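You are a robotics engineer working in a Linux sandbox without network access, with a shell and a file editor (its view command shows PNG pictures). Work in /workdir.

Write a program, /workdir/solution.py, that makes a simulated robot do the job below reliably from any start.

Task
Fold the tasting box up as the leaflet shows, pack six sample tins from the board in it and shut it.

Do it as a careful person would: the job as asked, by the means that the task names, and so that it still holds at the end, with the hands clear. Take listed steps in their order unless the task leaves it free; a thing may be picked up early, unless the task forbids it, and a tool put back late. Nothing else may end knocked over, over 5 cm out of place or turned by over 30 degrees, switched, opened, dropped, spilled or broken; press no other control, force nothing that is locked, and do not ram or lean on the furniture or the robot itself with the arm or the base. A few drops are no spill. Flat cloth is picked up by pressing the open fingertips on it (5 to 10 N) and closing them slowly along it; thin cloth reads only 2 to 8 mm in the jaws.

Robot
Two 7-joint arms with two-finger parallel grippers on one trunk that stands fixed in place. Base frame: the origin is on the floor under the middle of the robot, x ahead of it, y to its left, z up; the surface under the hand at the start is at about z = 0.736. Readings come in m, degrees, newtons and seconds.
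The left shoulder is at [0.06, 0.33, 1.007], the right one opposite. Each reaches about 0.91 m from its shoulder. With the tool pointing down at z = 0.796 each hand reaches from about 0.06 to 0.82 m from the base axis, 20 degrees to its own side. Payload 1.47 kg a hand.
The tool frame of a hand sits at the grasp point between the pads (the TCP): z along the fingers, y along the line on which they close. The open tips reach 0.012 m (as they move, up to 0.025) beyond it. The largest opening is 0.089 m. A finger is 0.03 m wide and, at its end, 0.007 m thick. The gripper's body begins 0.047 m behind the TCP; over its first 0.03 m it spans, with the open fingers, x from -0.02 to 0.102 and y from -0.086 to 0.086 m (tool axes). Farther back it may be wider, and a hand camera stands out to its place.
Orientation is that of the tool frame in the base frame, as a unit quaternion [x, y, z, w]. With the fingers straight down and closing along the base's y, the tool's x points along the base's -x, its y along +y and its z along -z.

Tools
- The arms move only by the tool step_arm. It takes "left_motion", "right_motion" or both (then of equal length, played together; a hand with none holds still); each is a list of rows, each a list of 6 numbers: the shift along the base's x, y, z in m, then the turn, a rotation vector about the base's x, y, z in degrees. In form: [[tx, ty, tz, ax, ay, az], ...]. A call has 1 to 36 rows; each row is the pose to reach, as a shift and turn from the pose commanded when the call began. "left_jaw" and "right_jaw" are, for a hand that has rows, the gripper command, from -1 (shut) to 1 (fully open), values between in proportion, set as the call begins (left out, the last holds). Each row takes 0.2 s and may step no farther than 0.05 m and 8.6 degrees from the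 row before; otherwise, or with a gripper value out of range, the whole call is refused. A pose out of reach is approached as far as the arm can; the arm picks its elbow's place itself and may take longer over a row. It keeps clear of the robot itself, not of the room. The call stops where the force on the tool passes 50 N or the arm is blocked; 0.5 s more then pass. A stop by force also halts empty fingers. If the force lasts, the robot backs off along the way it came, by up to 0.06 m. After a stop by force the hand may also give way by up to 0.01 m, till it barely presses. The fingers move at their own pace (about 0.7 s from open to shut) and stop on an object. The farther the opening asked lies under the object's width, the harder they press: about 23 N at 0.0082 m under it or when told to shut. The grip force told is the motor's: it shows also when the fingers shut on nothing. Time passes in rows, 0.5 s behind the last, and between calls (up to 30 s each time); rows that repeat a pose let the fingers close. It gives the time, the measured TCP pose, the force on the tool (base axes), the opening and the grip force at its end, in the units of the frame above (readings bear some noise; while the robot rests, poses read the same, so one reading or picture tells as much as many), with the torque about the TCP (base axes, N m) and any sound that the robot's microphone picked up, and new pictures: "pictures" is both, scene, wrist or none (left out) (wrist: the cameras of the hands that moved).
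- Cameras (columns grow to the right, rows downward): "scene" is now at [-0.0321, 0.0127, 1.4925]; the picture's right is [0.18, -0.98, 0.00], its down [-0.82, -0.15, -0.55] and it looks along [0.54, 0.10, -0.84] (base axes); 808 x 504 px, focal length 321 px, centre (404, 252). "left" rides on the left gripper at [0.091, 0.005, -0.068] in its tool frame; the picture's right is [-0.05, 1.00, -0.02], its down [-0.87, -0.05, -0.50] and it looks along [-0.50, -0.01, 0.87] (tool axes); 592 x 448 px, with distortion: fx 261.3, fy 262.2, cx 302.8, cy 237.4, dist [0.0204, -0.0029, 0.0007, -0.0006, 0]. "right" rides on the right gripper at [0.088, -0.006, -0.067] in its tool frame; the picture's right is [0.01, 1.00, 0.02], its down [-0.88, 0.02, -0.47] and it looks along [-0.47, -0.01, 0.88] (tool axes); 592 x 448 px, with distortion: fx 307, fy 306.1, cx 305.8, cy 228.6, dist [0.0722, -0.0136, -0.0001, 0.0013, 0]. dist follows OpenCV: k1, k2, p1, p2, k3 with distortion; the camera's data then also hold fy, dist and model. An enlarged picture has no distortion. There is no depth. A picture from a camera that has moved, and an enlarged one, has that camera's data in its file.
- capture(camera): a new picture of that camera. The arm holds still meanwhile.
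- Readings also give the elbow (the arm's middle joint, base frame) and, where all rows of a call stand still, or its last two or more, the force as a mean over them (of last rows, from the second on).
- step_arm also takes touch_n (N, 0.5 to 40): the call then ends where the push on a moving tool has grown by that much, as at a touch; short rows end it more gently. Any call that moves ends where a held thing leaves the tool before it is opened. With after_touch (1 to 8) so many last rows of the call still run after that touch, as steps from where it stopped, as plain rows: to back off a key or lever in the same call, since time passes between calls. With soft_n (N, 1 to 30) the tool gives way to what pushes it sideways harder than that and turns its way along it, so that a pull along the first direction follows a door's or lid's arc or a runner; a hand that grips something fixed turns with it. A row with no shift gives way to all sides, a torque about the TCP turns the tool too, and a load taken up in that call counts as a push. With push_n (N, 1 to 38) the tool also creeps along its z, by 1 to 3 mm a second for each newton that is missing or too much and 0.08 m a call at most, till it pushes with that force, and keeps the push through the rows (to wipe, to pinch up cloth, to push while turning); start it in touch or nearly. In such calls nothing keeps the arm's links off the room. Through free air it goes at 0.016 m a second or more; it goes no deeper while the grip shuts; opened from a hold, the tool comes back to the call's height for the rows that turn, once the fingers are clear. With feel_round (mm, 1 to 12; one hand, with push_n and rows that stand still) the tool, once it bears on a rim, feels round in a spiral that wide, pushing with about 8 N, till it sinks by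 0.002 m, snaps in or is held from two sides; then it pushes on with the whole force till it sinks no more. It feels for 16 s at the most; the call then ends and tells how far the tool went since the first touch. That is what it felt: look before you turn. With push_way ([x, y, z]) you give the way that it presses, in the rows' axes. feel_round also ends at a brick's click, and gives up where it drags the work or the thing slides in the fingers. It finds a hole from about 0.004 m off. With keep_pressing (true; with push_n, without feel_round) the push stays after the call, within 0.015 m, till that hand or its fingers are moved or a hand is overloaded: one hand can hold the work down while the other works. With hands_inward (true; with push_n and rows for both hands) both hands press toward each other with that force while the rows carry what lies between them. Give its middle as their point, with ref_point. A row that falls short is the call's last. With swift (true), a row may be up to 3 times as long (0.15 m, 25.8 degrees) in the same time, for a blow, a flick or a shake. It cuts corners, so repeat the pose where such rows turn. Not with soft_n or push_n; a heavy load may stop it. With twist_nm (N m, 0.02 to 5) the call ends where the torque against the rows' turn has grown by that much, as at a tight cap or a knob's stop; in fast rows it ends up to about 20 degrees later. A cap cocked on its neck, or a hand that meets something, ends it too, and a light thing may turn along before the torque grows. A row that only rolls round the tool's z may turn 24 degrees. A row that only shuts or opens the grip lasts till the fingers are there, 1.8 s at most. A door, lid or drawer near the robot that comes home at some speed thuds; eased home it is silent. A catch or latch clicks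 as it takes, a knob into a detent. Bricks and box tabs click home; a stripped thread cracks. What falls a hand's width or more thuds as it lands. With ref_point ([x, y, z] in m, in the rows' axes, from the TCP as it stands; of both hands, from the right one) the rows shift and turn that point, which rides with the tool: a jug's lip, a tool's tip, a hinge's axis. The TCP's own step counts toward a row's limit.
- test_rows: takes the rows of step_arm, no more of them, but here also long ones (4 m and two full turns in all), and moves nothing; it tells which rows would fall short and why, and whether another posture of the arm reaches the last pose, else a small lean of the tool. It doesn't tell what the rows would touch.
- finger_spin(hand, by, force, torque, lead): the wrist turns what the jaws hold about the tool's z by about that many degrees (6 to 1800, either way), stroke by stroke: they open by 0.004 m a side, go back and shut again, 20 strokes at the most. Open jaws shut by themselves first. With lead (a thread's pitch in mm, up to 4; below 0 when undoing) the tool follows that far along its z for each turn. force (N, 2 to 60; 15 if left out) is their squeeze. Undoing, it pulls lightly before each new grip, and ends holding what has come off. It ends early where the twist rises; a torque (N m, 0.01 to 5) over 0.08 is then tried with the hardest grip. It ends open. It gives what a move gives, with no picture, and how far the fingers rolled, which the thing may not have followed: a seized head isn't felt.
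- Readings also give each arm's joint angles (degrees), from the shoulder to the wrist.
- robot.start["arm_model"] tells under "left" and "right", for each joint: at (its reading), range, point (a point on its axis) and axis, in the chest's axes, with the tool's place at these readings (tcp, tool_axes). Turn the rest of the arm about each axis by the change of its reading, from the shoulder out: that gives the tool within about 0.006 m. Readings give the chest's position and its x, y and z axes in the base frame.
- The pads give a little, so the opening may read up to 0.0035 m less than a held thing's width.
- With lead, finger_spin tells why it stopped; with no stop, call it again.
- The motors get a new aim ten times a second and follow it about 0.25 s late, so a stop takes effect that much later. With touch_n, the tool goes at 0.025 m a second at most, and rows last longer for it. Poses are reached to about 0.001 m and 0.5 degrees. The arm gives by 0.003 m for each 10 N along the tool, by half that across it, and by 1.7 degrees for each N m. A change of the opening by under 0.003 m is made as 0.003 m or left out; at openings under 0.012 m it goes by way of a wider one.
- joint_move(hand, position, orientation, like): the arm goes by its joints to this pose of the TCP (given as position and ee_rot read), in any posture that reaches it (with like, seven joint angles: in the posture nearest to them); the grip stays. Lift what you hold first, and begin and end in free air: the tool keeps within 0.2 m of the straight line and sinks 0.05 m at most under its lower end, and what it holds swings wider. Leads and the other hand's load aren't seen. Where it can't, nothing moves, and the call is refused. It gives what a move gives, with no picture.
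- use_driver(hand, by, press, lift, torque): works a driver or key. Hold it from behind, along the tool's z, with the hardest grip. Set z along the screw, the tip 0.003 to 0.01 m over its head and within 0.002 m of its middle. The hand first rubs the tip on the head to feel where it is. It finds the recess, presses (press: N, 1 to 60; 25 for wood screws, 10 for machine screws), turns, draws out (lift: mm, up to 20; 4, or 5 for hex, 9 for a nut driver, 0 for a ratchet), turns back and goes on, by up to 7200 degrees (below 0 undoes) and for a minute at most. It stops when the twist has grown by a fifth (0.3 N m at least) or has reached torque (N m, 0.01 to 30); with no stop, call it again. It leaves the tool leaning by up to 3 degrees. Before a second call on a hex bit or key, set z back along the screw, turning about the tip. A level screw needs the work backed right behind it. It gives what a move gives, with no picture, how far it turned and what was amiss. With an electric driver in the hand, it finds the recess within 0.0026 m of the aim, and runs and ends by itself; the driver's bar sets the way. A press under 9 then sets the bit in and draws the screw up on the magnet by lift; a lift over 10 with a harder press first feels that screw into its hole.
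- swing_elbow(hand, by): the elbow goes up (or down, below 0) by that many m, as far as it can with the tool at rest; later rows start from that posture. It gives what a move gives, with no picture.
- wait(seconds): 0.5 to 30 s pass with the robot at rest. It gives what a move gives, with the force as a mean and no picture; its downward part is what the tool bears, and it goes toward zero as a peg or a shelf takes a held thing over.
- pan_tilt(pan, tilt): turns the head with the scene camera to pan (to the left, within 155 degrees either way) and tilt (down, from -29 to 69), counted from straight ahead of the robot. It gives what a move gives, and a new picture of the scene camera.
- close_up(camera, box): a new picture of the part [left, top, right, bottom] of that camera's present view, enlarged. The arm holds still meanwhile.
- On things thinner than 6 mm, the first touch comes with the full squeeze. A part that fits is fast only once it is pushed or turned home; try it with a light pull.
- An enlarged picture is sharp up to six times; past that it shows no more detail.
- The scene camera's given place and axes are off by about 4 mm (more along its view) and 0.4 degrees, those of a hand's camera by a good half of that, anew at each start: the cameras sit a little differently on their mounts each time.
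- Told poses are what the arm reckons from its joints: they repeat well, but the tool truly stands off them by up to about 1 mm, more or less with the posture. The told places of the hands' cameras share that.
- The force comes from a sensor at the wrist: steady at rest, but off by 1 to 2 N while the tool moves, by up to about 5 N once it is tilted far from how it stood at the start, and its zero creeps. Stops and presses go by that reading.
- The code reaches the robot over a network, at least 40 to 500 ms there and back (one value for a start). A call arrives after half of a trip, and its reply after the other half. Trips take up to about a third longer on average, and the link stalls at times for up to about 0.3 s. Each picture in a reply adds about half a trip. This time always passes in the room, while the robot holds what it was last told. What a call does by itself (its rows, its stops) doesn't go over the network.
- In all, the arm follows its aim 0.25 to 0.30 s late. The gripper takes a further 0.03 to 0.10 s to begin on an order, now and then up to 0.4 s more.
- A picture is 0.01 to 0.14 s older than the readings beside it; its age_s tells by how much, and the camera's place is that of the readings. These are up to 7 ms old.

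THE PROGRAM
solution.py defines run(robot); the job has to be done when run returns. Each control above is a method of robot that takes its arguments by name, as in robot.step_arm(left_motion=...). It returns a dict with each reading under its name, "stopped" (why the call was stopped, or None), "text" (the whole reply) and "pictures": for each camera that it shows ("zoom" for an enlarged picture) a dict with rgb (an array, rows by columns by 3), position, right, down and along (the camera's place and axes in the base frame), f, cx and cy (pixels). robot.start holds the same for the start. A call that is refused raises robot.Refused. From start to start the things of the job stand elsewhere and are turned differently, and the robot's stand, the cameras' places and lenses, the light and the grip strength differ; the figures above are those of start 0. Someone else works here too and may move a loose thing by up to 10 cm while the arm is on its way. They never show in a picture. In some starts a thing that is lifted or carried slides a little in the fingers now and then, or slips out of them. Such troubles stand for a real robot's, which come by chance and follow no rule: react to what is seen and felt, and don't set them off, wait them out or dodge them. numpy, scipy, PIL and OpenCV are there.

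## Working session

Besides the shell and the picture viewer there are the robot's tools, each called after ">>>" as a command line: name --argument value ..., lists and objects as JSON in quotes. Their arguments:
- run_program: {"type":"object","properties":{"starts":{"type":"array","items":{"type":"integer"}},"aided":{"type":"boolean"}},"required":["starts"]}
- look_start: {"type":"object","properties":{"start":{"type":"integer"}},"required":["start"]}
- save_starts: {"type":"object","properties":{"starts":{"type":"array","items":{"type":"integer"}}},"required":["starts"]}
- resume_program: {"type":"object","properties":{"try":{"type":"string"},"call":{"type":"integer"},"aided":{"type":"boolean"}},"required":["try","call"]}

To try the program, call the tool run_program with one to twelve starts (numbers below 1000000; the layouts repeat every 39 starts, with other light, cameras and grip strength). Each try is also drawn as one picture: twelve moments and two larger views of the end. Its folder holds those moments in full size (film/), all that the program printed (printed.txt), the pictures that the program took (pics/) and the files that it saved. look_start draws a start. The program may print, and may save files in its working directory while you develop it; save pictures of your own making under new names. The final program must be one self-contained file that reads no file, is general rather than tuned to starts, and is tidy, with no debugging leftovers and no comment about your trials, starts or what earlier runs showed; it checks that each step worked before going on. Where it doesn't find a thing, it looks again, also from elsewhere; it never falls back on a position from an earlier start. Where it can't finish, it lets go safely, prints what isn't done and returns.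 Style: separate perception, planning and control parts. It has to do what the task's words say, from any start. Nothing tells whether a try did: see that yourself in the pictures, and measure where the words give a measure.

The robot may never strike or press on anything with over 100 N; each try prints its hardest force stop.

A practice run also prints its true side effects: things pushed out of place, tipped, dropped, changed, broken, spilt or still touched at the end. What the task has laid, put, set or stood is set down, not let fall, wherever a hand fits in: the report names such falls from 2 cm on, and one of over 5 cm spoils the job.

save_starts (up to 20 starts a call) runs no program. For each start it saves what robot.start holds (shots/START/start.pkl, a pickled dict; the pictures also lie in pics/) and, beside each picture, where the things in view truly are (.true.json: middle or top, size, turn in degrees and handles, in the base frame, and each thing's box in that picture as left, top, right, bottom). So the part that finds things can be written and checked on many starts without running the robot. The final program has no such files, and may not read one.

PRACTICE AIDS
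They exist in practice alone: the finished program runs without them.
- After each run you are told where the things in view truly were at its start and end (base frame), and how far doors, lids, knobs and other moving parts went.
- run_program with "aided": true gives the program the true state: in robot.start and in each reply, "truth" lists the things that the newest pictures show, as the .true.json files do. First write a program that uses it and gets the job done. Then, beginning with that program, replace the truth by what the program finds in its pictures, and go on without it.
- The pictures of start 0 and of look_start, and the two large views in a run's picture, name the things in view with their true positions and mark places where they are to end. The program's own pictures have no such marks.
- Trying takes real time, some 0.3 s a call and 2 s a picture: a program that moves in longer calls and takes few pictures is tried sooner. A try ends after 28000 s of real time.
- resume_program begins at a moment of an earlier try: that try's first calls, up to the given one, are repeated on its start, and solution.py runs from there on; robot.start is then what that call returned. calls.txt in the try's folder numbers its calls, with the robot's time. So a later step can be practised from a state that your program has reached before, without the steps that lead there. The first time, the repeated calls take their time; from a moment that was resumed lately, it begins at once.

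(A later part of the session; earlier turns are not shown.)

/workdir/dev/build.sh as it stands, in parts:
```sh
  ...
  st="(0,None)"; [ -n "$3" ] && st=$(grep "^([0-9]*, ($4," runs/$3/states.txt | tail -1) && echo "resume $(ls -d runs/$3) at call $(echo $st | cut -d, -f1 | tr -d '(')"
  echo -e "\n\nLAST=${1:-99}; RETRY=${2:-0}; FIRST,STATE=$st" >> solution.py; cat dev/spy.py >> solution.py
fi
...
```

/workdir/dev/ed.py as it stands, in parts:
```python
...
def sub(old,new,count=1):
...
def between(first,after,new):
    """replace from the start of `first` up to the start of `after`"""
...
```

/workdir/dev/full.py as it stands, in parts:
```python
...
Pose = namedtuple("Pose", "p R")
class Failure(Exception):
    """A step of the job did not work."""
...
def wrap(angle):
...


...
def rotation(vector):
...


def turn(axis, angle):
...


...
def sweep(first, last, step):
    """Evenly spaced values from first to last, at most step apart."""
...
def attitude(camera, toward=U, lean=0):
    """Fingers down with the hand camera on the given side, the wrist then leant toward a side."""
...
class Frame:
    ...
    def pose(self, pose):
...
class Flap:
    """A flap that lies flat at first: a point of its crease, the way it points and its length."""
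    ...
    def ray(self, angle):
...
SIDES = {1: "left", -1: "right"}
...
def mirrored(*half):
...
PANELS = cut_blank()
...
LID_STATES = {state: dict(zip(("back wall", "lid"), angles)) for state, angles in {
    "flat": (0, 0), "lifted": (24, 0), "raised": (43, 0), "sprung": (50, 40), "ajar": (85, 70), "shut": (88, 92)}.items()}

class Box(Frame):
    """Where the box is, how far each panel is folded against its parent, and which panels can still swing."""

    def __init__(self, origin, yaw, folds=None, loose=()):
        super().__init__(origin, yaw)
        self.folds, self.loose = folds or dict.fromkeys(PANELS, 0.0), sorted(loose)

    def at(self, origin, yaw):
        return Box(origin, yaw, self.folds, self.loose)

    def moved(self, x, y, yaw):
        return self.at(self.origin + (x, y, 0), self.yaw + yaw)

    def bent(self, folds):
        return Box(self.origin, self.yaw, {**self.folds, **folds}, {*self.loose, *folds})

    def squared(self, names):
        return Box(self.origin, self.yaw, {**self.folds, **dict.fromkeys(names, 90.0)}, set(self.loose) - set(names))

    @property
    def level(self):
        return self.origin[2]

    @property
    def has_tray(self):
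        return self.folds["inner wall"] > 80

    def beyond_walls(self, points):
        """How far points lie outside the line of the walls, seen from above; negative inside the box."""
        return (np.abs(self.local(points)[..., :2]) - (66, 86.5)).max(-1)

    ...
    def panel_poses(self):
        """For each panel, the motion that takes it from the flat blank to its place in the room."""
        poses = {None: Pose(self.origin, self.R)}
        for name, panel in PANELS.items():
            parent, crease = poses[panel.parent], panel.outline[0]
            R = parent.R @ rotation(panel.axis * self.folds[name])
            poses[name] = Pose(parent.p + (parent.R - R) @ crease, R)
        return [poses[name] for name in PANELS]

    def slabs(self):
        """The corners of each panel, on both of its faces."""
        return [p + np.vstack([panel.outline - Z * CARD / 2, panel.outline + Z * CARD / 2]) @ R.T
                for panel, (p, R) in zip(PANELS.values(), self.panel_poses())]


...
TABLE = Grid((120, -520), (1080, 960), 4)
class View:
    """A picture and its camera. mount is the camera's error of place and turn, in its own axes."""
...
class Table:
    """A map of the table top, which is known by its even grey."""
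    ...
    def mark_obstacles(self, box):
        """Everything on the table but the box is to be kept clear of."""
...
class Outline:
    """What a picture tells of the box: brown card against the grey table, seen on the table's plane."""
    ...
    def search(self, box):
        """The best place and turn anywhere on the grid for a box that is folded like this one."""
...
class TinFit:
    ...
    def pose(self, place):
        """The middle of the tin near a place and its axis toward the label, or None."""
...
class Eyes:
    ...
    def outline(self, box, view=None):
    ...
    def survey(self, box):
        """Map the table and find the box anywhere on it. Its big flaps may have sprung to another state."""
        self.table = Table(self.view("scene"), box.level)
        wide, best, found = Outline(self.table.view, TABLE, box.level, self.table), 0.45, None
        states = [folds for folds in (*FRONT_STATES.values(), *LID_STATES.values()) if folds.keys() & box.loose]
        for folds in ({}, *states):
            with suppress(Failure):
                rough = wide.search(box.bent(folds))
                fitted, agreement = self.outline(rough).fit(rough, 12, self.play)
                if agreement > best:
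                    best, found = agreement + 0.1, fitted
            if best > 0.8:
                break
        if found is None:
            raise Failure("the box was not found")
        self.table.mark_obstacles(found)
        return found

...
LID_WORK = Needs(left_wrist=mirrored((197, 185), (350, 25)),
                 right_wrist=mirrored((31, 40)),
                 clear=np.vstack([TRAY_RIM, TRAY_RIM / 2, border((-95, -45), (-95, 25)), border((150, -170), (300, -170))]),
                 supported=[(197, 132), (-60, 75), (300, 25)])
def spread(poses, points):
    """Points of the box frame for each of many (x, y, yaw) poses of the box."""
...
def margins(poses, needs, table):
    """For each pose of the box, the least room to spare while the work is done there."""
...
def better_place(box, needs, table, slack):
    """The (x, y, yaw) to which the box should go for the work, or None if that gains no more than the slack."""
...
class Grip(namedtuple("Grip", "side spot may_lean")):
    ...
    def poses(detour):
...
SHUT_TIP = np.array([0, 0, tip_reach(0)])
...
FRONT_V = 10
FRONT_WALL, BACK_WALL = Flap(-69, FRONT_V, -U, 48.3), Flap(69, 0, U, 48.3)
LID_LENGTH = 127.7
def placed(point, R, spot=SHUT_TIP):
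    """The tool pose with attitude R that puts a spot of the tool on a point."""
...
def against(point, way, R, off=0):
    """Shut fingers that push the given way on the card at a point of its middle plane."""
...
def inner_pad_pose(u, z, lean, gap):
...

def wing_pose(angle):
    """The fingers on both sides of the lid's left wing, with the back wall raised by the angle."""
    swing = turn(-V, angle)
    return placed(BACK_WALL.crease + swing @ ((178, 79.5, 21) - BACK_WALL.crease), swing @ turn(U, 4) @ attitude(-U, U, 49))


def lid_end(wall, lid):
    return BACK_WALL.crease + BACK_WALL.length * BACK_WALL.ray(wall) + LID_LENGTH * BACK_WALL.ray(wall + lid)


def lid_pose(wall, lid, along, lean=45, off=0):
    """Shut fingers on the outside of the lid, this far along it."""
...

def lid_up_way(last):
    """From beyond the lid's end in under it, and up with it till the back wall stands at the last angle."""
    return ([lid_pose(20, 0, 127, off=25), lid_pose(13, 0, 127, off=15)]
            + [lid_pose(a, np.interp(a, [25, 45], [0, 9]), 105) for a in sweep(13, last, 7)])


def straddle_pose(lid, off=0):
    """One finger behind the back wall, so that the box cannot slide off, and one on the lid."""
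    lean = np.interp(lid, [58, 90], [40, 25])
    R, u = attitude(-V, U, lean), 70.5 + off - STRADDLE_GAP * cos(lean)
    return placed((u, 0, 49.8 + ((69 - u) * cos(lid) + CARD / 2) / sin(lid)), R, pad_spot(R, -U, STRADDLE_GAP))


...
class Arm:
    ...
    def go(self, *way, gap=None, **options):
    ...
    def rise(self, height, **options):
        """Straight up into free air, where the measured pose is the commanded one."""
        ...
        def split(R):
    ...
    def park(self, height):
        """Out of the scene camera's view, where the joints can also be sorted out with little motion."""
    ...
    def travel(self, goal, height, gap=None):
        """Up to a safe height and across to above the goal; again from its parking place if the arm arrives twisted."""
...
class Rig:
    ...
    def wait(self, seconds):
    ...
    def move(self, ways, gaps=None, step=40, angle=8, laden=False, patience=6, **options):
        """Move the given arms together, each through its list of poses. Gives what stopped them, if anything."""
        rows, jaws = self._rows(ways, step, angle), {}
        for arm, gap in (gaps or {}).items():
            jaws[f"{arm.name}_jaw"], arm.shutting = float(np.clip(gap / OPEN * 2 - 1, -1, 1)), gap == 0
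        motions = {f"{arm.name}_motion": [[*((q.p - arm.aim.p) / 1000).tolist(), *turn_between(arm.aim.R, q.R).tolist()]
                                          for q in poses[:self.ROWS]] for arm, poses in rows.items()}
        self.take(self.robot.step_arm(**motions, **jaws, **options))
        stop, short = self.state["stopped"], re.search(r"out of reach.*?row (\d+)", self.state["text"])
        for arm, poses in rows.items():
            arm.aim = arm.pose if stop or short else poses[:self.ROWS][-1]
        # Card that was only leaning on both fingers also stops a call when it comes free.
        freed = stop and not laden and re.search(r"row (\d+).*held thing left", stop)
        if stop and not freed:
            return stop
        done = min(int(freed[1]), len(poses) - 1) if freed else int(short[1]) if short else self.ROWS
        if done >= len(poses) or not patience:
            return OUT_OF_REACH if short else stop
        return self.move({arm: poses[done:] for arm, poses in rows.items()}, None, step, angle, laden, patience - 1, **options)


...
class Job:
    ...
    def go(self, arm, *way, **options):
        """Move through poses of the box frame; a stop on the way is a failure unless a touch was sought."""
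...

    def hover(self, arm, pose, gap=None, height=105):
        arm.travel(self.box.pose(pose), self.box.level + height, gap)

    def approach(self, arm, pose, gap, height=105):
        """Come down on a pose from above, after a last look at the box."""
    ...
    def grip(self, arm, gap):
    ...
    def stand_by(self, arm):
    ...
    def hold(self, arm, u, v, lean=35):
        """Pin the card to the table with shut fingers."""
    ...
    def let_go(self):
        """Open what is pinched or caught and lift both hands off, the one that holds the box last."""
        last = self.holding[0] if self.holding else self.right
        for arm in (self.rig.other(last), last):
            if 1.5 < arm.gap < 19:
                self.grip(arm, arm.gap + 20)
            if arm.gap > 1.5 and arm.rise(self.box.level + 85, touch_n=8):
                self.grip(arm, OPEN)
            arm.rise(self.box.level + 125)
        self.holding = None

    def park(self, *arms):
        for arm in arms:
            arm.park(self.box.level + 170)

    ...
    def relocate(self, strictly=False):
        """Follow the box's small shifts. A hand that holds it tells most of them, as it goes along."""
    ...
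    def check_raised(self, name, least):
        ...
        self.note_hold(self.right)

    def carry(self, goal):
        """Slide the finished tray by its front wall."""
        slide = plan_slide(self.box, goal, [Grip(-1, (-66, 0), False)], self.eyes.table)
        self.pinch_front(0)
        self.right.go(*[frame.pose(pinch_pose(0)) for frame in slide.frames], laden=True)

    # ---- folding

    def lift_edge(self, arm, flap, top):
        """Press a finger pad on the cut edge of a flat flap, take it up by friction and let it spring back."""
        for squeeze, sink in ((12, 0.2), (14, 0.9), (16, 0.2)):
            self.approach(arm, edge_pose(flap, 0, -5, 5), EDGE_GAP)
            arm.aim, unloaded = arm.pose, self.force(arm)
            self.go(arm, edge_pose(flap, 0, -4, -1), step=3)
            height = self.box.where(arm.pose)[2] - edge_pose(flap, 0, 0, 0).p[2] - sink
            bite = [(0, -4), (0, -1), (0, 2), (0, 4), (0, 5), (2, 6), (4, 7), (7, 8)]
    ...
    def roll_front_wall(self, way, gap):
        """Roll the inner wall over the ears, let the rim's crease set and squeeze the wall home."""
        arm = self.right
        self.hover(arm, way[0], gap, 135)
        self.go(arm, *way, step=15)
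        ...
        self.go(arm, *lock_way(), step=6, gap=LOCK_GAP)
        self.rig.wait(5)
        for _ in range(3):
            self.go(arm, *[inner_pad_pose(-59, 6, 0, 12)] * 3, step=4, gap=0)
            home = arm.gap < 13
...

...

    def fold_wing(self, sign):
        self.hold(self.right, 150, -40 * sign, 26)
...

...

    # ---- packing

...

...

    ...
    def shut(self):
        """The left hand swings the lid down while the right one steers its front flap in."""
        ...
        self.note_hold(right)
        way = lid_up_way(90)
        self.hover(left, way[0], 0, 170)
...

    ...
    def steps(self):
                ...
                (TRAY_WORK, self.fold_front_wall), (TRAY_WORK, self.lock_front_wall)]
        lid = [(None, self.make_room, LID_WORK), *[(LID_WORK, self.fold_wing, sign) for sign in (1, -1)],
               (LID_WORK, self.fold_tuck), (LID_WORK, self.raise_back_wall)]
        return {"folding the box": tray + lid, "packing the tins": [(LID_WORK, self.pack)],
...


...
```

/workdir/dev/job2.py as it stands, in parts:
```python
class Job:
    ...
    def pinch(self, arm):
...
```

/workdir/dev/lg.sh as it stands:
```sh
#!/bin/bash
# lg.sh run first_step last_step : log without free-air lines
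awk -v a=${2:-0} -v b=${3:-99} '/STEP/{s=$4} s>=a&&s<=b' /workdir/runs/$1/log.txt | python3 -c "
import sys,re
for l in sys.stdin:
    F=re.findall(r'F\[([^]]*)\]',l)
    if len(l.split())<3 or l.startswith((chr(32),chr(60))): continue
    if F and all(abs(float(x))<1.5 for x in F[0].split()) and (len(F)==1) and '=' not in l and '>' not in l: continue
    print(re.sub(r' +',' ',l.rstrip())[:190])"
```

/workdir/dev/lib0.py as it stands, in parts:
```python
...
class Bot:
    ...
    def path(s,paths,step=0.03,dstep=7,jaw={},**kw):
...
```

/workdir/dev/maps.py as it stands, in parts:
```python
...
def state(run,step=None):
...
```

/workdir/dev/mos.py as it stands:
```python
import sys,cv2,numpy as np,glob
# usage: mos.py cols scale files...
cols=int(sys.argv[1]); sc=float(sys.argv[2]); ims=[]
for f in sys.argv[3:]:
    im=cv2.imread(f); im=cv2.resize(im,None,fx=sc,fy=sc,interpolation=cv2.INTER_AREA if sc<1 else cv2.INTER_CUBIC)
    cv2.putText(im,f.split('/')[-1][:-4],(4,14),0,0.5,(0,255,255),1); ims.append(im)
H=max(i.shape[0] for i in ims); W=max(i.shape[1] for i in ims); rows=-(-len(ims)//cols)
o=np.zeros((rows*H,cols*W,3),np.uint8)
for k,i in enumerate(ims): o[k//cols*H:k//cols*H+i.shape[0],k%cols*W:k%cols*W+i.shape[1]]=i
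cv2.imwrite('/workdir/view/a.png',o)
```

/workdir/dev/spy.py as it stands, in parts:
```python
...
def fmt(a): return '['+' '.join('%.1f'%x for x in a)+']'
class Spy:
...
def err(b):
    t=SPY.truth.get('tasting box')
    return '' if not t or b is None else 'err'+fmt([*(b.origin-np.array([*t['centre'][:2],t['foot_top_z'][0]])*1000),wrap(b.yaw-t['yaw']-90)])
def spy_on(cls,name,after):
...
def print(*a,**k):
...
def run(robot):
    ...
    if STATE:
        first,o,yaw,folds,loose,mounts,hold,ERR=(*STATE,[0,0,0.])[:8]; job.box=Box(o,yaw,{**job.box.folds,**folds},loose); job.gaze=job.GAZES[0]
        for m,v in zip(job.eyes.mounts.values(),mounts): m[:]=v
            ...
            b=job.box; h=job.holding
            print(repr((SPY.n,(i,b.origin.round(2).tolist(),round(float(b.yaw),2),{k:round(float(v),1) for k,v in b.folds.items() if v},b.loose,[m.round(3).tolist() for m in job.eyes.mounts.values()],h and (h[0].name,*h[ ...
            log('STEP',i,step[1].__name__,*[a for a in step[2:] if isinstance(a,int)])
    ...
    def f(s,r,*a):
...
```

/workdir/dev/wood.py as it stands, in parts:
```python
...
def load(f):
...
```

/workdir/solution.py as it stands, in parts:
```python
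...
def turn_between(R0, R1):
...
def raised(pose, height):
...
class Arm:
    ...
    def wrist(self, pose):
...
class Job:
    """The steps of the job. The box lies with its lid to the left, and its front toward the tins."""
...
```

```bash
cd /workdir
python3 - <<'E'
import sys; sys.path.insert(0,'dev')
from ed import *
between('class Box(Frame):','    @property\n    def level','''class Box(Frame):
    """Where the box is, how far each panel is folded against its parent, which ones can still swing, and which it lies on."""

    def __init__(self, origin, yaw, folds=None, loose=(), base="floor"):
        super().__init__(origin, yaw)
        self.folds, self.loose, self.base = folds or dict.fromkeys(PANELS, 0.0), sorted(loose), base

    def at(self, origin, yaw):
        return Box(origin, yaw, self.folds, self.loose, self.base)

    def moved(self, x, y, yaw):
        return self.at(self.origin + (x, y, 0), self.yaw + yaw)

    def bent(self, folds):
        return Box(self.origin, self.yaw, {**self.folds, **folds}, {*self.loose, *folds}, self.base)

    def squared(self, names):
        return Box(self.origin, self.yaw, {**self.folds, **dict.fromkeys(names, 90.0)}, set(self.loose) - set(names), self.base)

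    def laid_on(self, base):
        return Box(self.origin, self.yaw, self.folds, self.loose, base)

''')
between('        poses = {None: Pose(self.origin, self.R)}','    def slabs','''        poses = {None: Pose(np.zeros(3), np.eye(3))}
        for name, panel in PANELS.items():
            parent, crease = poses[panel.parent], panel.outline[0]
            R = parent.R @ rotation(panel.axis * self.folds[name])
            poses[name] = Pose(parent.p + (parent.R - R) @ crease, R)
        base = poses[self.base]
        R = self.R @ base.R.T
        return [Pose(self.origin + R @ (poses[name].p - base.p), R @ poses[name].R) for name in PANELS]

''')
sub('''Its big flaps may have sprung to another state."""''','''It may have sprung or rocked to another state."""''')
sub('''        for folds in ({}, *states):
            with suppress(Failure):
                rough = wide.search(box.bent(folds))''','''        guesses = [box, *[box.bent(folds).laid_on("floor") for folds in states]]
        if "lid" in box.loose:
            guesses.append(box.bent(LID_STATES["raised"]).laid_on("lid"))
        for guess in guesses:
            with suppress(Failure):
                rough = wide.search(guess)''')
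sub('right_wrist=mirrored((31, 40)),','right_wrist=[*mirrored((31, 40)), (75, 86), (-210, 86)],')
sub('''FRONT_WALL, BACK_WALL = Flap(-69, FRONT_V, -U, 48.3), Flap(69, 0, U, 48.3)''',
    '''FRONT_WALL, BACK_WALL, TRAY = Flap(-69, FRONT_V, -U, 48.3), Flap(69, 0, U, 48.3), Flap(69, 0, -U, 139.5)''')
between('def wing_pose(angle):','def lid_end','''def side_pose(tilt):
    """The fingers on both faces of the left side, with the tray tilted about the back wall's crease."""
    swing = turn(V, tilt)
    return Pose(TRAY.crease + swing @ ((-33, 86.5, 51) - TRAY.crease), swing @ attitude(U, -U, 45))


def tray_up_way():
    """Shut fingers go in under the tilted tray and push it upright."""
    R = attitude(-V, -U, 35)

    def under(tilt):
        slope = max(tilt, 55)
        return against(TRAY.crease + TRAY.length * TRAY.ray(tilt) - 23 * TRAY.ray(slope), TRAY.ray(slope + 90), R)

    return [placed((-85, 0, 24), R)] + [under(tilt) for tilt in sweep(19, 89, 7)]


''')
sub('''    def hover(self, arm, pose, gap=None, height=105):
        arm.travel(self.box.pose(pose), self.box.level + height, gap)
''','''    def safe(self, height):
        """A level at this height over the table, or higher while the tray is tilted up."""
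        return self.box.level + height + (80 if self.box.base == "lid" else 0)

    def hover(self, arm, pose, gap=None, height=105):
        arm.travel(self.box.pose(pose), self.safe(height), gap)
''')
sub('''            arm.aim = arm.pose
            self.relocate(strictly=True)

    def let_go''','''            arm.aim, self.box = arm.pose, self.box.laid_on("lid" if u > BACK_WALL.crease[0] else "floor")
            self.relocate(strictly=True)

    def let_go''')
sub('arm.rise(self.box.level + 85, touch_n=8)','arm.rise(self.safe(85), touch_n=8)')
sub('arm.rise(self.box.level + 125)','arm.rise(self.safe(125))')
sub('arm.park(self.box.level + 170)','arm.park(self.safe(170))')
sub('''        """Slide the finished tray by its front wall."""
''','''        """Slide the finished tray by its front wall."""
        self.rock_onto("floor")
''')
sub('''    # ---- folding
''','''    def tilt_tray(self, tilts):
        """Take the tray by a side and turn it about the back wall's crease, through the given angles."""
        arm = self.right
        self.approach(arm, side_pose(tilts[0]), 26)
        self.grip(arm, 0)
        if not 1 < arm.gap < 6:
            raise Failure("the side is not between the fingers")
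        self.go(arm, *[side_pose(tilt) for tilt in tilts])
        self.grip(arm, 26)

    def rock_onto(self, base):
        """Once its back wall is creased, the box rests either on its floor or on its lid."""
        if self.box.base != base:
            self.holding = None
            tilts = sweep(-1, self.box.folds["back wall"] + self.box.folds["lid"], 5)
            self.tilt_tray(tilts if base == "lid" else tilts[::-1])
            self.box = self.box.laid_on(base)
            self.stand_by(self.right)
            self.relocate(strictly=True)

    # ---- folding
''')
sub('''        self.rig.wait(5)
        for _ in range(3):''','''        self.rig.wait(5)
        self.go(arm, inner_pad_pose(-47, 6, 0, 25), gap=25)
        for _ in range(3):''')
between('    def fold_wing(self, sign):','    # ---- packing','''    def fold_back_wall(self):
        """With the back wall pinned down, tilt the tray till a finger gets under it, then push it up square."""
        arm, way = self.right, tray_up_way()
        self.hold(self.left, 100, 0, 45)
        if self.box.folds["back wall"] < 18:
            self.tilt_tray([*sweep(self.box.folds["back wall"], 52, 7), *[52] * 14, *sweep(52, 24, 7)])
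            self.box = self.box.bent(LID_STATES["lifted"])
        self.hover(arm, way[0], 0)
        self.check_raised("back wall", 15)
        self.go(arm, *way, step=20)
        self.rig.wait(6)
        self.go(arm, *way[::-1], step=20)
        self.box = self.box.bent(LID_STATES["raised"])
        self.stand_by(arm)
        self.check_raised("back wall", 35)

    def hold_lid(self, v):
        self.rock_onto("lid")
        self.hold(self.right, 150, v, 26)

    def fold_wing(self, sign):
        self.hold_lid(-40 * sign)
        self.crease(f"{SIDES[sign]} wing", Flap(197, 82.3 * sign, sign * V, 39.6), 162, 5)

    def fold_tuck(self):
        """The front flap is left standing out a little: its spring is what holds the lid shut."""
        self.hold_lid(40)
        self.crease("tuck", Flap(245, -25, U, 41), 143, 0)

''')
sub('''        lid = [(None, self.make_room, LID_WORK), *[(LID_WORK, self.fold_wing, sign) for sign in (1, -1)],
               (LID_WORK, self.fold_tuck), (LID_WORK, self.raise_back_wall)]''','''        lid = [(None, self.make_room, LID_WORK), (LID_WORK, self.fold_back_wall),
               *[(LID_WORK, self.fold_wing, sign) for sign in (1, -1)],
               (LID_WORK, self.fold_tuck), (LID_WORK, self.rock_onto, "floor")]''')
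between('def lid_up_way(last):','def straddle_pose','''def lid_up_way():
    """From beyond the lid's end in under it, and up with it till the back wall stands upright."""
    return ([lid_pose(20, 0, 127, off=25), lid_pose(13, 0, 127, off=15)]
            + [lid_pose(a, np.interp(a, [25, 45], [0, 9]), 105) for a in sweep(13, 90, 7)])


''')
sub('lid_up_way(90)','lid_up_way()')
s=open('dev/spy.py').read()
s=s.replace("first,o,yaw,folds,loose,mounts,hold,ERR=(*STATE,[0,0,0.])[:8]; job.box=Box(o,yaw,{**job.box.folds,**folds},loose)","first,o,yaw,folds,loose,mounts,hold,ERR,base=(*STATE,'floor')[:9]; job.box=Box(o,yaw,{**job.box.folds,**folds},loose,base)")
s=s.replace("job.left.error.round(2).tolist()))),","job.left.error.round(2).tolist(),b.base))),")
s=s.replace("return '' if not t or b is None else 'err'+fmt([*(b.origin-np.array([*t['centre'][:2],t['foot_top_z'][0]])*1000),wrap(b.yaw-t['yaw']-90)])",
 "return '' if not t or b is None else 'err'+fmt([*(b.slabs()[0].mean(0)-np.array(t['centre'])*1000),wrap(b.yaw-t['yaw']-90)])+(' %s %.0f/%.0f'%(b.base,b.folds['back wall'],b.folds['lid']) if 'lid' in b.loose else '')")
open('dev/spy.py','w').write(s)
E
dev/build.sh 17 0 093_start160 11; cat dev/p3.py
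```

```text
resume runs/093_start160 at call 185
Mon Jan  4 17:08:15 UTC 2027
import sys,pickle,json,time; sys.path.insert(0,'dev')
from full import *
def hiders(st):
    class R: start=st
    return Rig(R).solids()
def things(s): return [t for c in('scene','left','right') for t in json.load(open(f'shots/{s}/pics/000_{c}.true.json'))['things']]
def world(s):
    st=pickle.load(open(f'shots/{s}/start.pkl','rb')); t=[t for t in things(s) if t['name']=='tasting box'][0]; z=t['foot_top_z'][0]*1000
    v=View(st['pictures']['scene'],np.zeros(6),hiders(st)); T=Table(v,z); o=Outline(v,TABLE,z,T); b=o.search(Box((500,150,z),0))
    b,q=Outline(v,Grid(b.origin[:2]-330,b.origin[:2]+330,1.5),z,T).fit(b); T.mark_obstacles(b)
    ob=(T.clear<0)&(v.cover(TABLE,v.hiders,z)==0); x,y=np.moveaxis(TABLE.points,-1,0)
    lf=ndimage.binary_opening(ob&(x>600)&(y>-250)&(y<650)&(v.at(v.warmth,TABLE.points,z)<T.grey+0.3)&(v.at(v.light,TABLE.points,z)>T.light+0.2),iterations=2)
    if lf.any(): ob|=TABLE.cover([TABLE.points[lf]])>0
    T.clear=signed_distance(~ob); return T,b,st
def handpts():
    blk=lambda xs,y,zs:np.mgrid[xs[0]:xs[1]:5j,-y:y:5j,zs[0]:zs[1]:5j].reshape(3,-1).T
    return np.vstack([blk((-15,15),13,(-20,25)),blk((-20,20),55,(-35,-60)),blk((-37,37),65,(-60,-150)),blk((-57,-33),22,(-78,-118)),blk((70,112),22,(-60,-105)),blk((-55,55),55,(-150,-300))])
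if __name__=='__main__':
  from scipy.spatial.distance import cdist
  H=handpts()
  for s in range(39):
    T,b,st=world(s); t0=time.process_time(); g=better_place(b,TRAY_WORK,T)
    if g is None: print(s,'stay'); continue
    grips,path,c=plan_drag(b,g,T); P=np.array([[*f.origin[:2],f.yaw] for f in [b]+path])
    cl=TABLE.at(T.clear,spread(P,BLANK_RIM)).min(1); ins=TABLE.at(T.inside,spread(P,BLANK_RIM)).min()
    po=[[f.pose(drag_pose(f,q)) for q in grips] for f in [b]+path]
    rm=[min(reach_margin((p[k].p-247*p[k].R[:,2])[:2],q.side) for p in po) for k,q in enumerate(grips)]
    hh=min(cdist(*[a.p+H@a.R.T for a in p]).min() for p in po[::3])
    print(s,P[0].round().astype(int),g.astype(int),'clear %d>%d in %d reach %d %d hh %d'%(cl[0],cl[2:].min(),ins,*rm,hh),[q.spot for q in grips],int(c),'%.0fs'%(time.process_time()-t0))
```

>>> resume_program --try "093_start160" --call 185 --aided true

```text
start 160: the program ran to its end; ended at 530 s after 117 calls; force stops 0; side effects: none; picture: runs/094_start160/film.png
truly, at the start (base frame, m): tasting box middle [0.473, 0.15, 0.75], turned 50.0 degrees; sample tin middle [0.518, -0.18, 0.768], turned 18.0 degrees; tasting box inside top [0.471, 0.151, 0.752], turned 50.0 degrees; sample tin middle [0.43, -0.165, 0.768], turned -145.0 degrees; sample tin middle [0.504, -0.074, 0.768], turned -15.0 degrees; sample tin middle [0.409, -0.105, 0.768], turned -137.0 degrees; sample tin middle [0.356, -0.183, 0.768], turned 79.0 degrees; sample tin middle [0.345, -0.097, 0.768], turned -23.0 degrees; tasting box front wall middle [0.544, 0.09, 0.75], turned to -0.0 degrees (shut 90.0, open 0.0); tasting box wall top middle [0.565, 0.072, 0.75], turned to -0.0 degrees (shut 90.0, open 0.0); tasting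 box inner wall middle [0.586, 0.055, 0.75], turned to 0.0 degrees (shut 90.0, open 0.0); tasting box left front ear middle [0.475, 0.004, 0.75], turned to -0.0 degrees (shut 90.0, open 0.0); tasting box left side middle [0.402, 0.065, 0.75], turned to 0.0 degrees (shut 90.0, open 0.0); tasting box right front ear middle [0.616, 0.174, 0.75], turned to -0.0 degrees (shut 90.0, open 0.0); tasting box right side middle [0.543, 0.235, 0.75], turned to 0.0 degrees (shut 90.0, open 0.0); board middle [0.432, -0.145, 0.753], turned -81.0 degrees
truly, at the end (base frame, m): tasting box middle [0.469, 0.133, 0.75], turned -5.0 degrees; sample tin middle [0.518, -0.18, 0.768], turned 18.0 degrees; tasting box inside top [0.469, 0.135, 0.752], turned -5.0 degrees; sample tin middle [0.43, -0.165, 0.768], turned -145.0 degrees; sample tin middle [0.504, -0.074, 0.768], turned -15.0 degrees; sample tin middle [0.409, -0.105, 0.768], turned -137.0 degrees; sample tin middle [0.356, -0.183, 0.768], turned 79.0 degrees; sample tin middle [0.345, -0.097, 0.768], turned -23.0 degrees; tasting box lid flap middle [0.486, 0.335, 0.877], turned to 70.5 degrees (shut 90.0, open 0.0); board middle [0.432, -0.145, 0.753], turned -81.0 degrees; tasting box lid middle [0.482, 0.29, 0.819], turned to -0.5 degrees (shut 90.0, open 0.0); tasting box wall top middle [0.463, 0.067, 0.798], turned to 91.3 degrees (shut 90.0, open 0.0); tasting box right lid wing middle [0.562, 0.275, 0.835], turned to 91.7 degrees (shut 90.0, open 0.0); tasting box right front ear middle [0.52, 0.063, 0.775], turned to 89.6 degrees (shut 90.0, open 0.0); tasting box front wall middle [0.463, 0.064, 0.774], turned to 89.4 degrees (shut 90.0, open 0.0); tasting box inner wall middle [0.463, 0.071, 0.774], turned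 to 87.8 degrees (shut 90.0, open 0.0)
truly, parts that move: tasting box front wall turns from 90 (shut) to 0 (open) degrees: -0 at the start, -0 to 90.6 on the way, 89.4 at the end; tasting box wall top turns from 90 (shut) to 0 (open) degrees: -0 at the start, -0.1 to 98.3 on the way, 91.3 at the end; tasting box inner wall turns from 90 (shut) to 0 (open) degrees: 0 at the start, -1.1 to 109.2 on the way, 87.8 at the end; tasting box left front ear turns from 90 (shut) to 0 (open) degrees: -0 at the start, -74.3 to 91.9 on the way, 89.6 at the end; tasting box left side turns from 90 (shut) to 0 (open) degrees: 0 at the start, 0 to 159.6 on the way, 90 at the end; tasting box right front ear turns from 90 (shut) to 0 (open) degrees: -0 at the start, -74.7 to 91.8 on the way, 89.6 at the end; tasting box right side turns from 90 (shut) to 0 (open) degrees: 0 at the start, 0 to 159.7 on the way, 89.3 at the end; tasting box right lid wing turns from 90 (shut) to 0 (open) degrees: 0 at the start, 0 to 159.4 on the way, 91.7 at the end
done
top=91 bw=38 in=88 fw=89 Lbe=86 Rbe=86 Lfe=90 Rfe=90 Ls=90 Rs=89 tuck=70 Rw=92 lid=-0 Lw=91
```

```bash
cd /workdir && dev/lg.sh 094_start160 12 16 | cut -c1-150 | grep -v "^[0-9]* [0-9]*s L\[[12].*g\(58\|34\|35\|59\) *$"
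```

```text
207 358s STEP 12 fold_back_wall
210 364s fit [464.1 132.3 85.1] q1.00 err[-0.9 0.3 -0.6 0.1]
212 368s L[95.6 -1.1 7.3] F[-1.9 3.0 31.8] g0
213 368s fit [464.2 132.5 85.1] q1.00 err[-0.8 0.5 -0.6 0.1]
216 372s fit [464.3 132.2 85.1] q1.00 err[-0.7 0.2 -0.6 0.1]
219 383s R[7.2 86.3 68.5] F[2.1 -0.1 1.3] g3 bw=26 lid=1
220 384s R[5.0 86.6 66.5] F[0.2 0.0 0.1] g26 bw=18
223 387s angle {'back wall': 20}
224 393s R[59.3 0.0 118.4] F[-0.6 1.0 0.2] g0 bw=89 Lbe=90 Rbe=90
225 399s L[95.9 -0.9 7.2] F[-1.6 2.1 33.5] g0 R[59.1 -0.1 118.4] F[-0.4 1.0 0.2] g0
226 403s R[-84.9 0.7 23.5] F[0.3 0.5 0.3] g0 bw=43 Lbe=86 Rbe=86
228 406s R[-257.6 -42.7 161.8] F[-0.2 -0.5 -0.4] g0 Ls=89 Rs=89
229 406s angle {'back wall': 45}
229 406s STEP 13 fold_wing 1
231 410s L[342.5 -11.6 161.7] F[1.1 -0.2 -0.2] g0 lid=0
233 412s fit [464.3 131.8 85.1] q1.00 err[-0.1 0.3 -1.5 0.1] lid 44/-1
235 418s R[157.3 -40.6 3.8] F[-7.6 5.2 27.4] g0
236 418s fit [465.2 132.6 85.2] q1.00 err[-0.3 -0.1 -1.3 0.2] lid 43/-1
238 421s fit [465.2 132.7 85.2] q1.00 err[-0.3 0.0 -1.2 0.2] lid 43/-1
241 429s L[196.9 89.7 4.5] F[2.6 7.7 -0.5] g60 Lw=2
242 431s L[197.3 82.7 21.7] F[4.1 12.3 3.0] g60 R[157.7 -42.4 3.6] F[-8.1 4.6 32.1] g0 Lw=28
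243 433s L[196.3 88.9 45.6] F[0.5 -0.1 0.6] g58 Lw=22
244 433s fit [467.7 133.7 85.1] q1.00 err[-0.7 -0.3 -1.3 0.1] lid 43/-0
245 439s L[196.5 36.9 14.3] F[0.6 2.9 3.0] g35 Lw=160
246 441s L[196.2 37.2 15.6] F[1.7 0.9 2.8] g34 Lw=157
247 442s L[196.2 37.0 15.1] F[-0.5 0.7 3.3] g34 Lw=158
248 444s L[197.7 37.9 15.4] F[-0.3 0.1 2.8] g34 Lw=157
249 446s L[196.3 82.8 42.6] F[0.5 -0.3 0.2] g34 Lw=91
252 449s fit [468.0 133.6 85.1] q1.00 err[-0.4 -0.3 -1.6 0.1] lid 43/-1
253 449s angle {'left wing': 90}
253 449s STEP 14 fold_wing -1
255 453s R[150.1 -33.7 130.3] F[0.4 0.2 0.4] g0 bw=42
257 455s fit [467.6 133.1 85.1] q1.00 err[0.1 -0.1 -1.7 0.1] lid 44/-2
259 461s R[157.1 39.0 3.8] F[-7.4 3.3 27.9] g0
260 461s fit [468.7 134.1 85.3] q1.00 err[0.2 -0.4 -1.8 0.3] lid 43/-1
262 463s fit [468.8 134.1 85.3] q1.00 err[0.2 -0.4 -1.7 0.3] lid 43/-1
265 470s L[197.1 -91.0 10.0] F[0.4 -10.6 -0.8] g60 Rw=11
266 472s L[197.1 -83.2 27.7] F[0.7 -8.3 1.5] g60 Rw=37
267 475s L[197.3 -90.5 45.7] F[0.8 0.1 0.0] g58 Rw=20
268 475s fit [468.8 134.4 85.3] q1.00 err[0.3 -1.1 -1.5 0.3] lid 43/-1
269 481s L[197.3 -39.3 15.9] F[0.2 -1.0 3.7] g34 Rw=156
270 482s L[197.3 -39.0 15.5] F[1.6 -1.0 3.4] g34 Rw=158
272 485s L[196.9 -38.8 14.7] F[2.3 -0.7 3.3] g34 Rw=159
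273 487s L[196.8 -84.2 43.0] F[0.5 -0.2 0.3] g34 Rw=92
276 490s fit [468.9 134.4 85.3] q1.00 err[0.4 -1.2 -1.6 0.3] lid 43/-1
277 490s angle {'right wing': 90}
277 490s STEP 15 fold_tuck
279 492s fit [468.9 134.5 85.3] q1.00 err[0.4 -1.1 -1.7 0.3] lid 43/-1
282 500s L[254.6 -26.6 8.7] F[9.8 0.1 -0.4] g60 tuck=8
283 502s L[246.3 -26.6 27.9] F[9.3 1.3 2.5] g60 tuck=38
284 504s L[252.4 -26.0 47.9] F[0.3 0.0 0.1] g58 tuck=24
285 504s fit [468.8 134.7 85.3] q1.00 err[0.2 -0.9 -1.8 0.3] lid 43/-1
286 510s L[204.2 -26.6 24.2] F[2.8 0.7 2.0] g35 tuck=140
287 511s L[255.7 -25.5 40.3] F[0.3 0.3 0.4] g34 tuck=71
290 514s fit [468.9 135.0 85.3] q1.00 err[0.3 -0.6 -1.9 0.3] lid 43/-1
291 514s angle {'tuck': 70}
291 514s STEP 16 rock_onto
294 518s fit [468.4 134.5 85.2] q1.00 err[-0.2 -0.1 -2.5 0.2] lid 44/-2
297 525s R[-16.0 86.5 35.7] F[0.1 1.7 6.3] g3 bw=38 Ls=90
301 529s fit [467.8 133.8 85.4] q0.99 err[-1.2 0.8 -0.6 0.4] floor 39/-1
301 529s SAY done
301 529s END
301 529s SAY top=91 bw=38 in=88 fw=89 Lbe=86 Rbe=86 Lfe=90 Rfe=90 Ls=90 Rs=89 tuck=70 Rw=92 lid=-0 Lw=91
```

```bash
cd /workdir && ls runs/094_start160/pics | grep png | tr '\n' ' '; python3 dev/mos.py 3 0.55 $(ls runs/094_start160/pics/*zoom.png | awk 'NR>=6' | sed -n '3p;4p;5p;7p;17p;22p')
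```

```text
224_scene.png 232_scene.png 233_zoom.png 235_zoom.png 245_scene.png 246_zoom.png 249_zoom.png 252_zoom.png 255_zoom.png 263_zoom.png 270_zoom.png 274_zoom.png 277_zoom.png 280_zoom.png 286_zoom.png 295_zoom.png 296_zoom.png 300_zoom.png 303_zoom.png 305_zoom.png 312_zoom.png 320_zoom.png 321_zoom.png 323_zoom.png 330_zoom.png 335_zoom.png 336_zoom.png 339_zoom.png 347_zoom.png 348_zoom.png 
```

View /workdir/view/a.png

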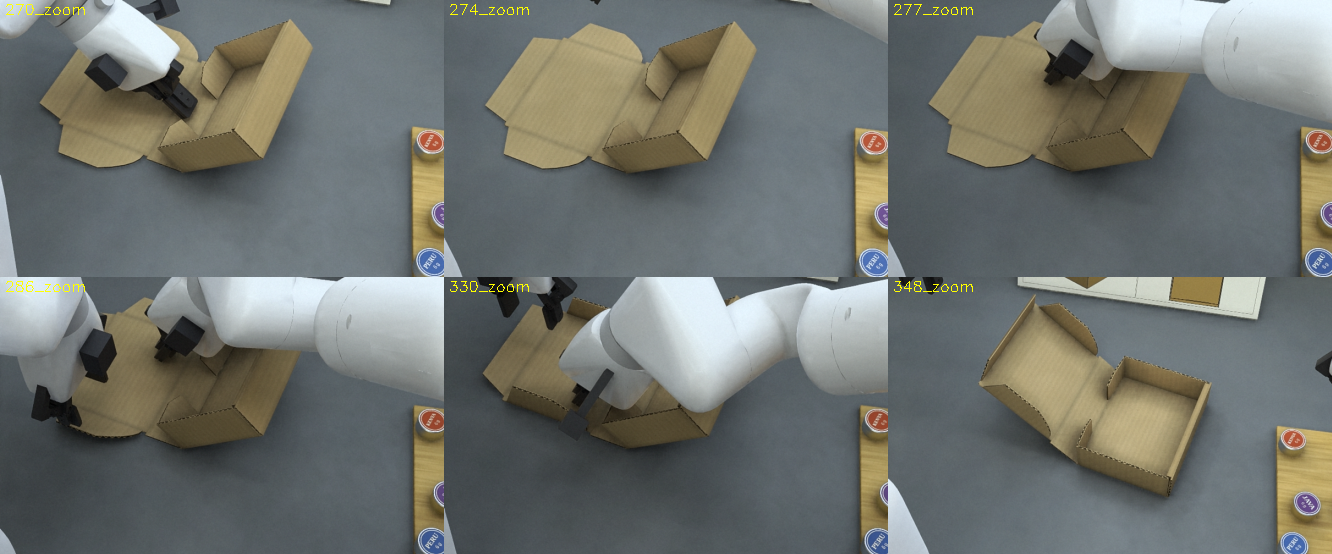

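```bash
cd /workdir && python3 - <<'E'
import sys; sys.path.insert(0,'dev')
from ed import *
sub('''[*sweep(self.box.folds["back wall"], 52, 7), *[52] * 14, *sweep(52, 24, 7)]''','''[*sweep(self.box.folds["back wall"], 57, 7), *[57] * 18, *sweep(57, 22, 7)]''')
sub('sweep(19, 89, 7)','sweep(17, 89, 7)')
sub('swing @ attitude(U, -U, 45))','swing @ attitude(U, -U, 47))')
sub('(75, 86), (-210, 86)]','(100, 86), (-214, 86)]')
E
dev/build.sh 99 1; cat > dev/room.py <<'E'
import sys,glob,json; sys.path.insert(0,'dev')
from full import *
from PIL import Image
OLD=LID_WORK._replace(right_wrist=mirrored((31,40)))
seen=set()
for d in sorted(glob.glob('runs/08[456]_*')+glob.glob('runs/09[12]_*'))[::-1]:
    s=int(d.split('start')[1]); k=s%39
    if k in seen: continue
    seen.add(k)
    fs=sorted(glob.glob(d+'/pics/*_scene.json')); f=fs[2]
    pic=json.load(open(f)); pic['rgb']=np.array(Image.open(f[:-4]+'png').convert('RGB')); v=View(pic,np.zeros(6))
    T=Table(v,738); b=Outline(v,TABLE,738,T).search(Box((500,150,738),0)); T.mark_obstacles(b)
    out=[]
    for N in (OLD,LID_WORK):
        g=better_place(Box((0,0,738),0),N,T,8); out.append('%s %.0f'%(g.astype(int),margins(g[None],N,T)[0]))
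    c=TABLE.at(T.clear,spread(g[None],[(-150,-25),(-150,25),(-165,0)])).min()
    if out[0]!=out[1] or c<0: print(k,s,*out,'front %.0f'%c,sep=' | ')
print(len(seen))
E
python3 dev/room.py; python3 - <<'E'
import sys; sys.path.insert(0,'/workdir/dev')
from full import *
np.set_printoptions(suppress=True,precision=0)
for p in tray_up_way()[:3]: print(p.p+p.R@SHUT_TIP, [p.p+p.R@np.array([0,y,-36]) for y in(-50,50)])
E
```

```text
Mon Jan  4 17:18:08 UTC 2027
6 | 162 | [524  84  85] 28 | [524  84  85] 28 | front -7
2 | 158 | [500 114  85] 25 | [500 114  85] 25 | front -5
1 | 157 | [476 138 100] 23 | [476 138 100] 23 | front -38
36 | 153 | [488 114  70] 23 | [488 102  70] 22 | front 15
27 | 144 | [506 108  85] 25 | [506 108  85] 25 | front -8
24 | 141 | [482 132  85] 25 | [482 132  85] 25 | front -29
23 | 140 | [476 132 100] 25 | [476 132 100] 25 | front -39
22 | 139 | [392 210  75] 24 | [416 192  85] 12 | front -56
12 | 129 | [482 132  85] 25 | [482 132  85] 25 | front -6
19 | 136 | [506 108  85] 25 | [506 108  85] 25 | front -16
18 | 135 | [422 198  75] 17 | [446 180  85] 8 | front -39
9 | 126 | [416 186  80] 28 | [422 180  85] 20 | front -32
33 | 150 | [482 150  65] 17 | [512 126  80] 7 | front -50
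31 | 148 | [470 198  70] -11 | [476 192  85] -16 | front -37
26 | 143 | [572  30  95] 15 | [572  30  95] 15 | front -40
21 | 138 | [380 240  65] 11 | [380 216  80] -7 | front 19
14 | 131 | [476 156  90] 9 | [476 156  90] 9 | front -6
11 | 128 | [584  18 100] 22 | [584  18 100] 22 | front -5
39
[-85.   0.  24.] [array([-79.,   0., 102.]), array([-161.,    0.,   45.])]
[-63.   0.  15.] [array([-56.,   0.,  93.]), array([-138.,    0.,   36.])]
[-57.   0.  30.] [array([-51.,   0., 108.]), array([-133.,    0.,   51.])]
```

```bash
cd /workdir && python3 - <<'E'
import sys; sys.path.insert(0,'dev')
from ed import *
sub('''57, 7), *[57] * 18, *sweep(57, 22, 7)]''','''53, 7), *[53] * 20, *sweep(53, 21, 7)]''')
sub('(100, 86), (-214, 86)]','(72, 86), (-214, 86)]')
E
dev/build.sh final; cat >> solution.py <<'E'

def run(robot):
    job=Job(robot); job.park(job.left); arm=job.right
    for x,y,yaw in ((380,240,65),(380,228,70),(392,210,75),(380,150,55),(470,198,70),(482,150,65),(422,198,75)):
        job.box=Box((x,y,738),yaw); job.stand_by(arm); out=[]
        for name,poses in (('start',[raised(side_pose(0),134),side_pose(0)]),('end',[raised(side_pose(0),134),side_pose(0),side_pose(25),side_pose(53),raised(side_pose(53),70)])):
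            rows=[[*((q.p-arm.aim.p)/1000).tolist(),*turn_between(arm.aim.R,q.R).tolist()] for q in map(job.box.pose,poses)]
            w=arm.wrist(job.box.pose(poses[-1]))
            t=robot.test_rows(right_motion=rows)['text']
            out.append('%s x%.0f d%.0f: %s'%(name,w[0]+60,np.hypot(*w[:2]),t[:150].replace('\n',' ')))
        print(x,y,yaw,*out,sep=' | ')
E
```

```text
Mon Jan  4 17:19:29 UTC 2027
```

>>> run_program --starts '[138]' --aided true

```text
start 138: the program ran to its end; ended at 13 s after 22 calls; force stops 0; side effects: none; picture: runs/095_start138/film.png
truly, at the start (base frame, m): tasting box middle [0.428, 0.338, 0.735], turned -81.0 degrees; sample tin middle [0.613, 0.092, 0.753], turned 163.0 degrees; tasting box inside top [0.43, 0.338, 0.736], turned -81.0 degrees; sample tin middle [0.535, 0.118, 0.753], turned -142.0 degrees; sample tin middle [0.466, -0.024, 0.753], turned -50.0 degrees; sample tin middle [0.549, 0.016, 0.753], turned -27.0 degrees; sample tin middle [0.439, 0.082, 0.753], turned 106.0 degrees; sample tin middle [0.624, 0.006, 0.753], turned 7.0 degrees; board middle [0.534, 0.052, 0.738], turned -82.0 degrees; tasting box front wall middle [0.336, 0.324, 0.735], turned to -0.0 degrees (shut 90.0, open 0.0); tasting box left side middle [0.411, 0.447, 0.735], turned to -0.0 degrees (shut 90.0, open 0.0); tasting box wall top middle [0.309, 0.319, 0.735], turned to -0.0 degrees (shut 90.0, open 0.0); tasting box left front ear middle [0.317, 0.433, 0.735], turned to -0.0 degrees (shut 90.0, open 0.0); tasting box inner wall middle [0.282, 0.315, 0.735], turned to -0.0 degrees (shut 90.0, open 0.0); tasting box back wall middle [0.52, 0.352, 0.735], turned to -0.0 degrees (shut 90.0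, open 0.0); tasting box right side middle [0.445, 0.229, 0.735], turned to 0.0 degrees (shut 90.0, open 0.0)
truly, at the end (base frame, m): tasting box middle [0.428, 0.338, 0.735], turned -81.0 degrees; sample tin middle [0.613, 0.092, 0.753], turned 163.0 degrees; tasting box inside top [0.43, 0.338, 0.736], turned -81.0 degrees; sample tin middle [0.535, 0.118, 0.753], turned -142.0 degrees; sample tin middle [0.466, -0.024, 0.753], turned -50.0 degrees; sample tin middle [0.549, 0.016, 0.753], turned -27.0 degrees; sample tin middle [0.439, 0.082, 0.753], turned 106.0 degrees; sample tin middle [0.624, 0.006, 0.753], turned 7.0 degrees; board middle [0.534, 0.052, 0.738], turned -82.0 degrees; tasting box left back ear middle [0.503, 0.461, 0.735], turned to 0.0 degrees (shut 90.0, open 0.0); tasting box left lid wing middle [0.595, 0.465, 0.735], turned to 0.0 degrees (shut 90.0, open 0.0); tasting box right side middle [0.445, 0.229, 0.735], turned to 0.0 degrees (shut 90.0, open 0.0); tasting box right front ear middle [0.351, 0.214, 0.735], turned to -0.0 degrees (shut 90.0, open 0.0); tasting box left side middle [0.411, 0.447, 0.735], turned to -0.0 degrees (shut 90.0, open 0.0); tasting box lid middle [0.607, 0.366, 0.735], turned to -0.0 degrees (shut 90.0, open 0.0); tasting box back wall middle [0.52, 0.352, 0.735], turned to -0.0 degrees (shut 90.0, open 0.0)
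truly, parts that move: tasting box front wall turns from 90 (shut) to 0 (open) degrees: -0 at the start, -0 to -0 on the way, -0 at the end; tasting box left side turns from 90 (shut) to 0 (open) degrees: -0 at the start, -0 to -0 on the way, -0 at the end; tasting box wall top turns from 90 (shut) to 0 (open) degrees: -0 at the start, -0 to -0 on the way, -0 at the end; tasting box left front ear turns from 90 (shut) to 0 (open) degrees: -0 at the start, -0 to -0 on the way, -0 at the end; tasting box inner wall turns from 90 (shut) to 0 (open) degrees: -0 at the start, -0 to -0 on the way, -0 at the end; tasting box back wall turns from 90 (shut) to 0 (open) degrees: -0 at the start, -0 to -0 on the way, -0 at the end; tasting box right side turns from 90 (shut) to 0 (open) degrees: 0 at the start, 0 to 0 on the way, 0 at the end; tasting box left back ear turns from 90 (shut) to 0 (open) degrees: 0 at the start, 0 to 0 on the way, 0 at the end
380 | 240 | 65 | start x211 d440: every row is in reach | end x332 d726: right hand would fall short: row 4, 5 (row 4: the arm is stretched; short by 0.004 m and 2.0 degrees; no clear posture reaches the last pose from here
380 | 228 | 70 | start x226 d421: every row is in reach | end x324 d707: every row is in reach
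392 | 210 | 75 | start x253 d405: every row is in reach | end x327 d687: every row is in reach
380 | 150 | 55 | start x187 d377: every row is in reach | end x351 d657: every row is in reach
470 | 198 | 70 | start x316 d439: every row is in reach | end x414 d719: right hand would fall short: row 5 (row 5: the arm is stretched; short by 0.07 m and 0.0 degrees; no clear posture reaches the last pose from here; it
482 | 150 | 65 | start x313 d410: every row is in reach | end x434 d693: every row is in reach
422 | 198 | 75 | start x283 d410: every row is in reach | end x357 d688: every row is in reach
```

```bash
cd /workdir && python3 - <<'E'
import sys; sys.path.insert(0,'dev')
from ed import *
sub('(72, 86), (-214, 86)]','(76, 86)]')
E
dev/build.sh 99 1; python3 dev/room.py | awk -F'|' '$3!=$4'
```

```text
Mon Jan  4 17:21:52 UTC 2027
22 | 139 | [392 210  75] 24 | [404 204  80] 19 | front -46
18 | 135 | [422 198  75] 17 | [440 186  80] 13 | front -32
33 | 150 | [482 150  65] 17 | [488 144  70] 15 | front -26
31 | 148 | [470 198  70] -11 | [464 198  75] -13 | front 4
21 | 138 | [380 240  65] 11 | [392 228  80] 1 | front 5
```

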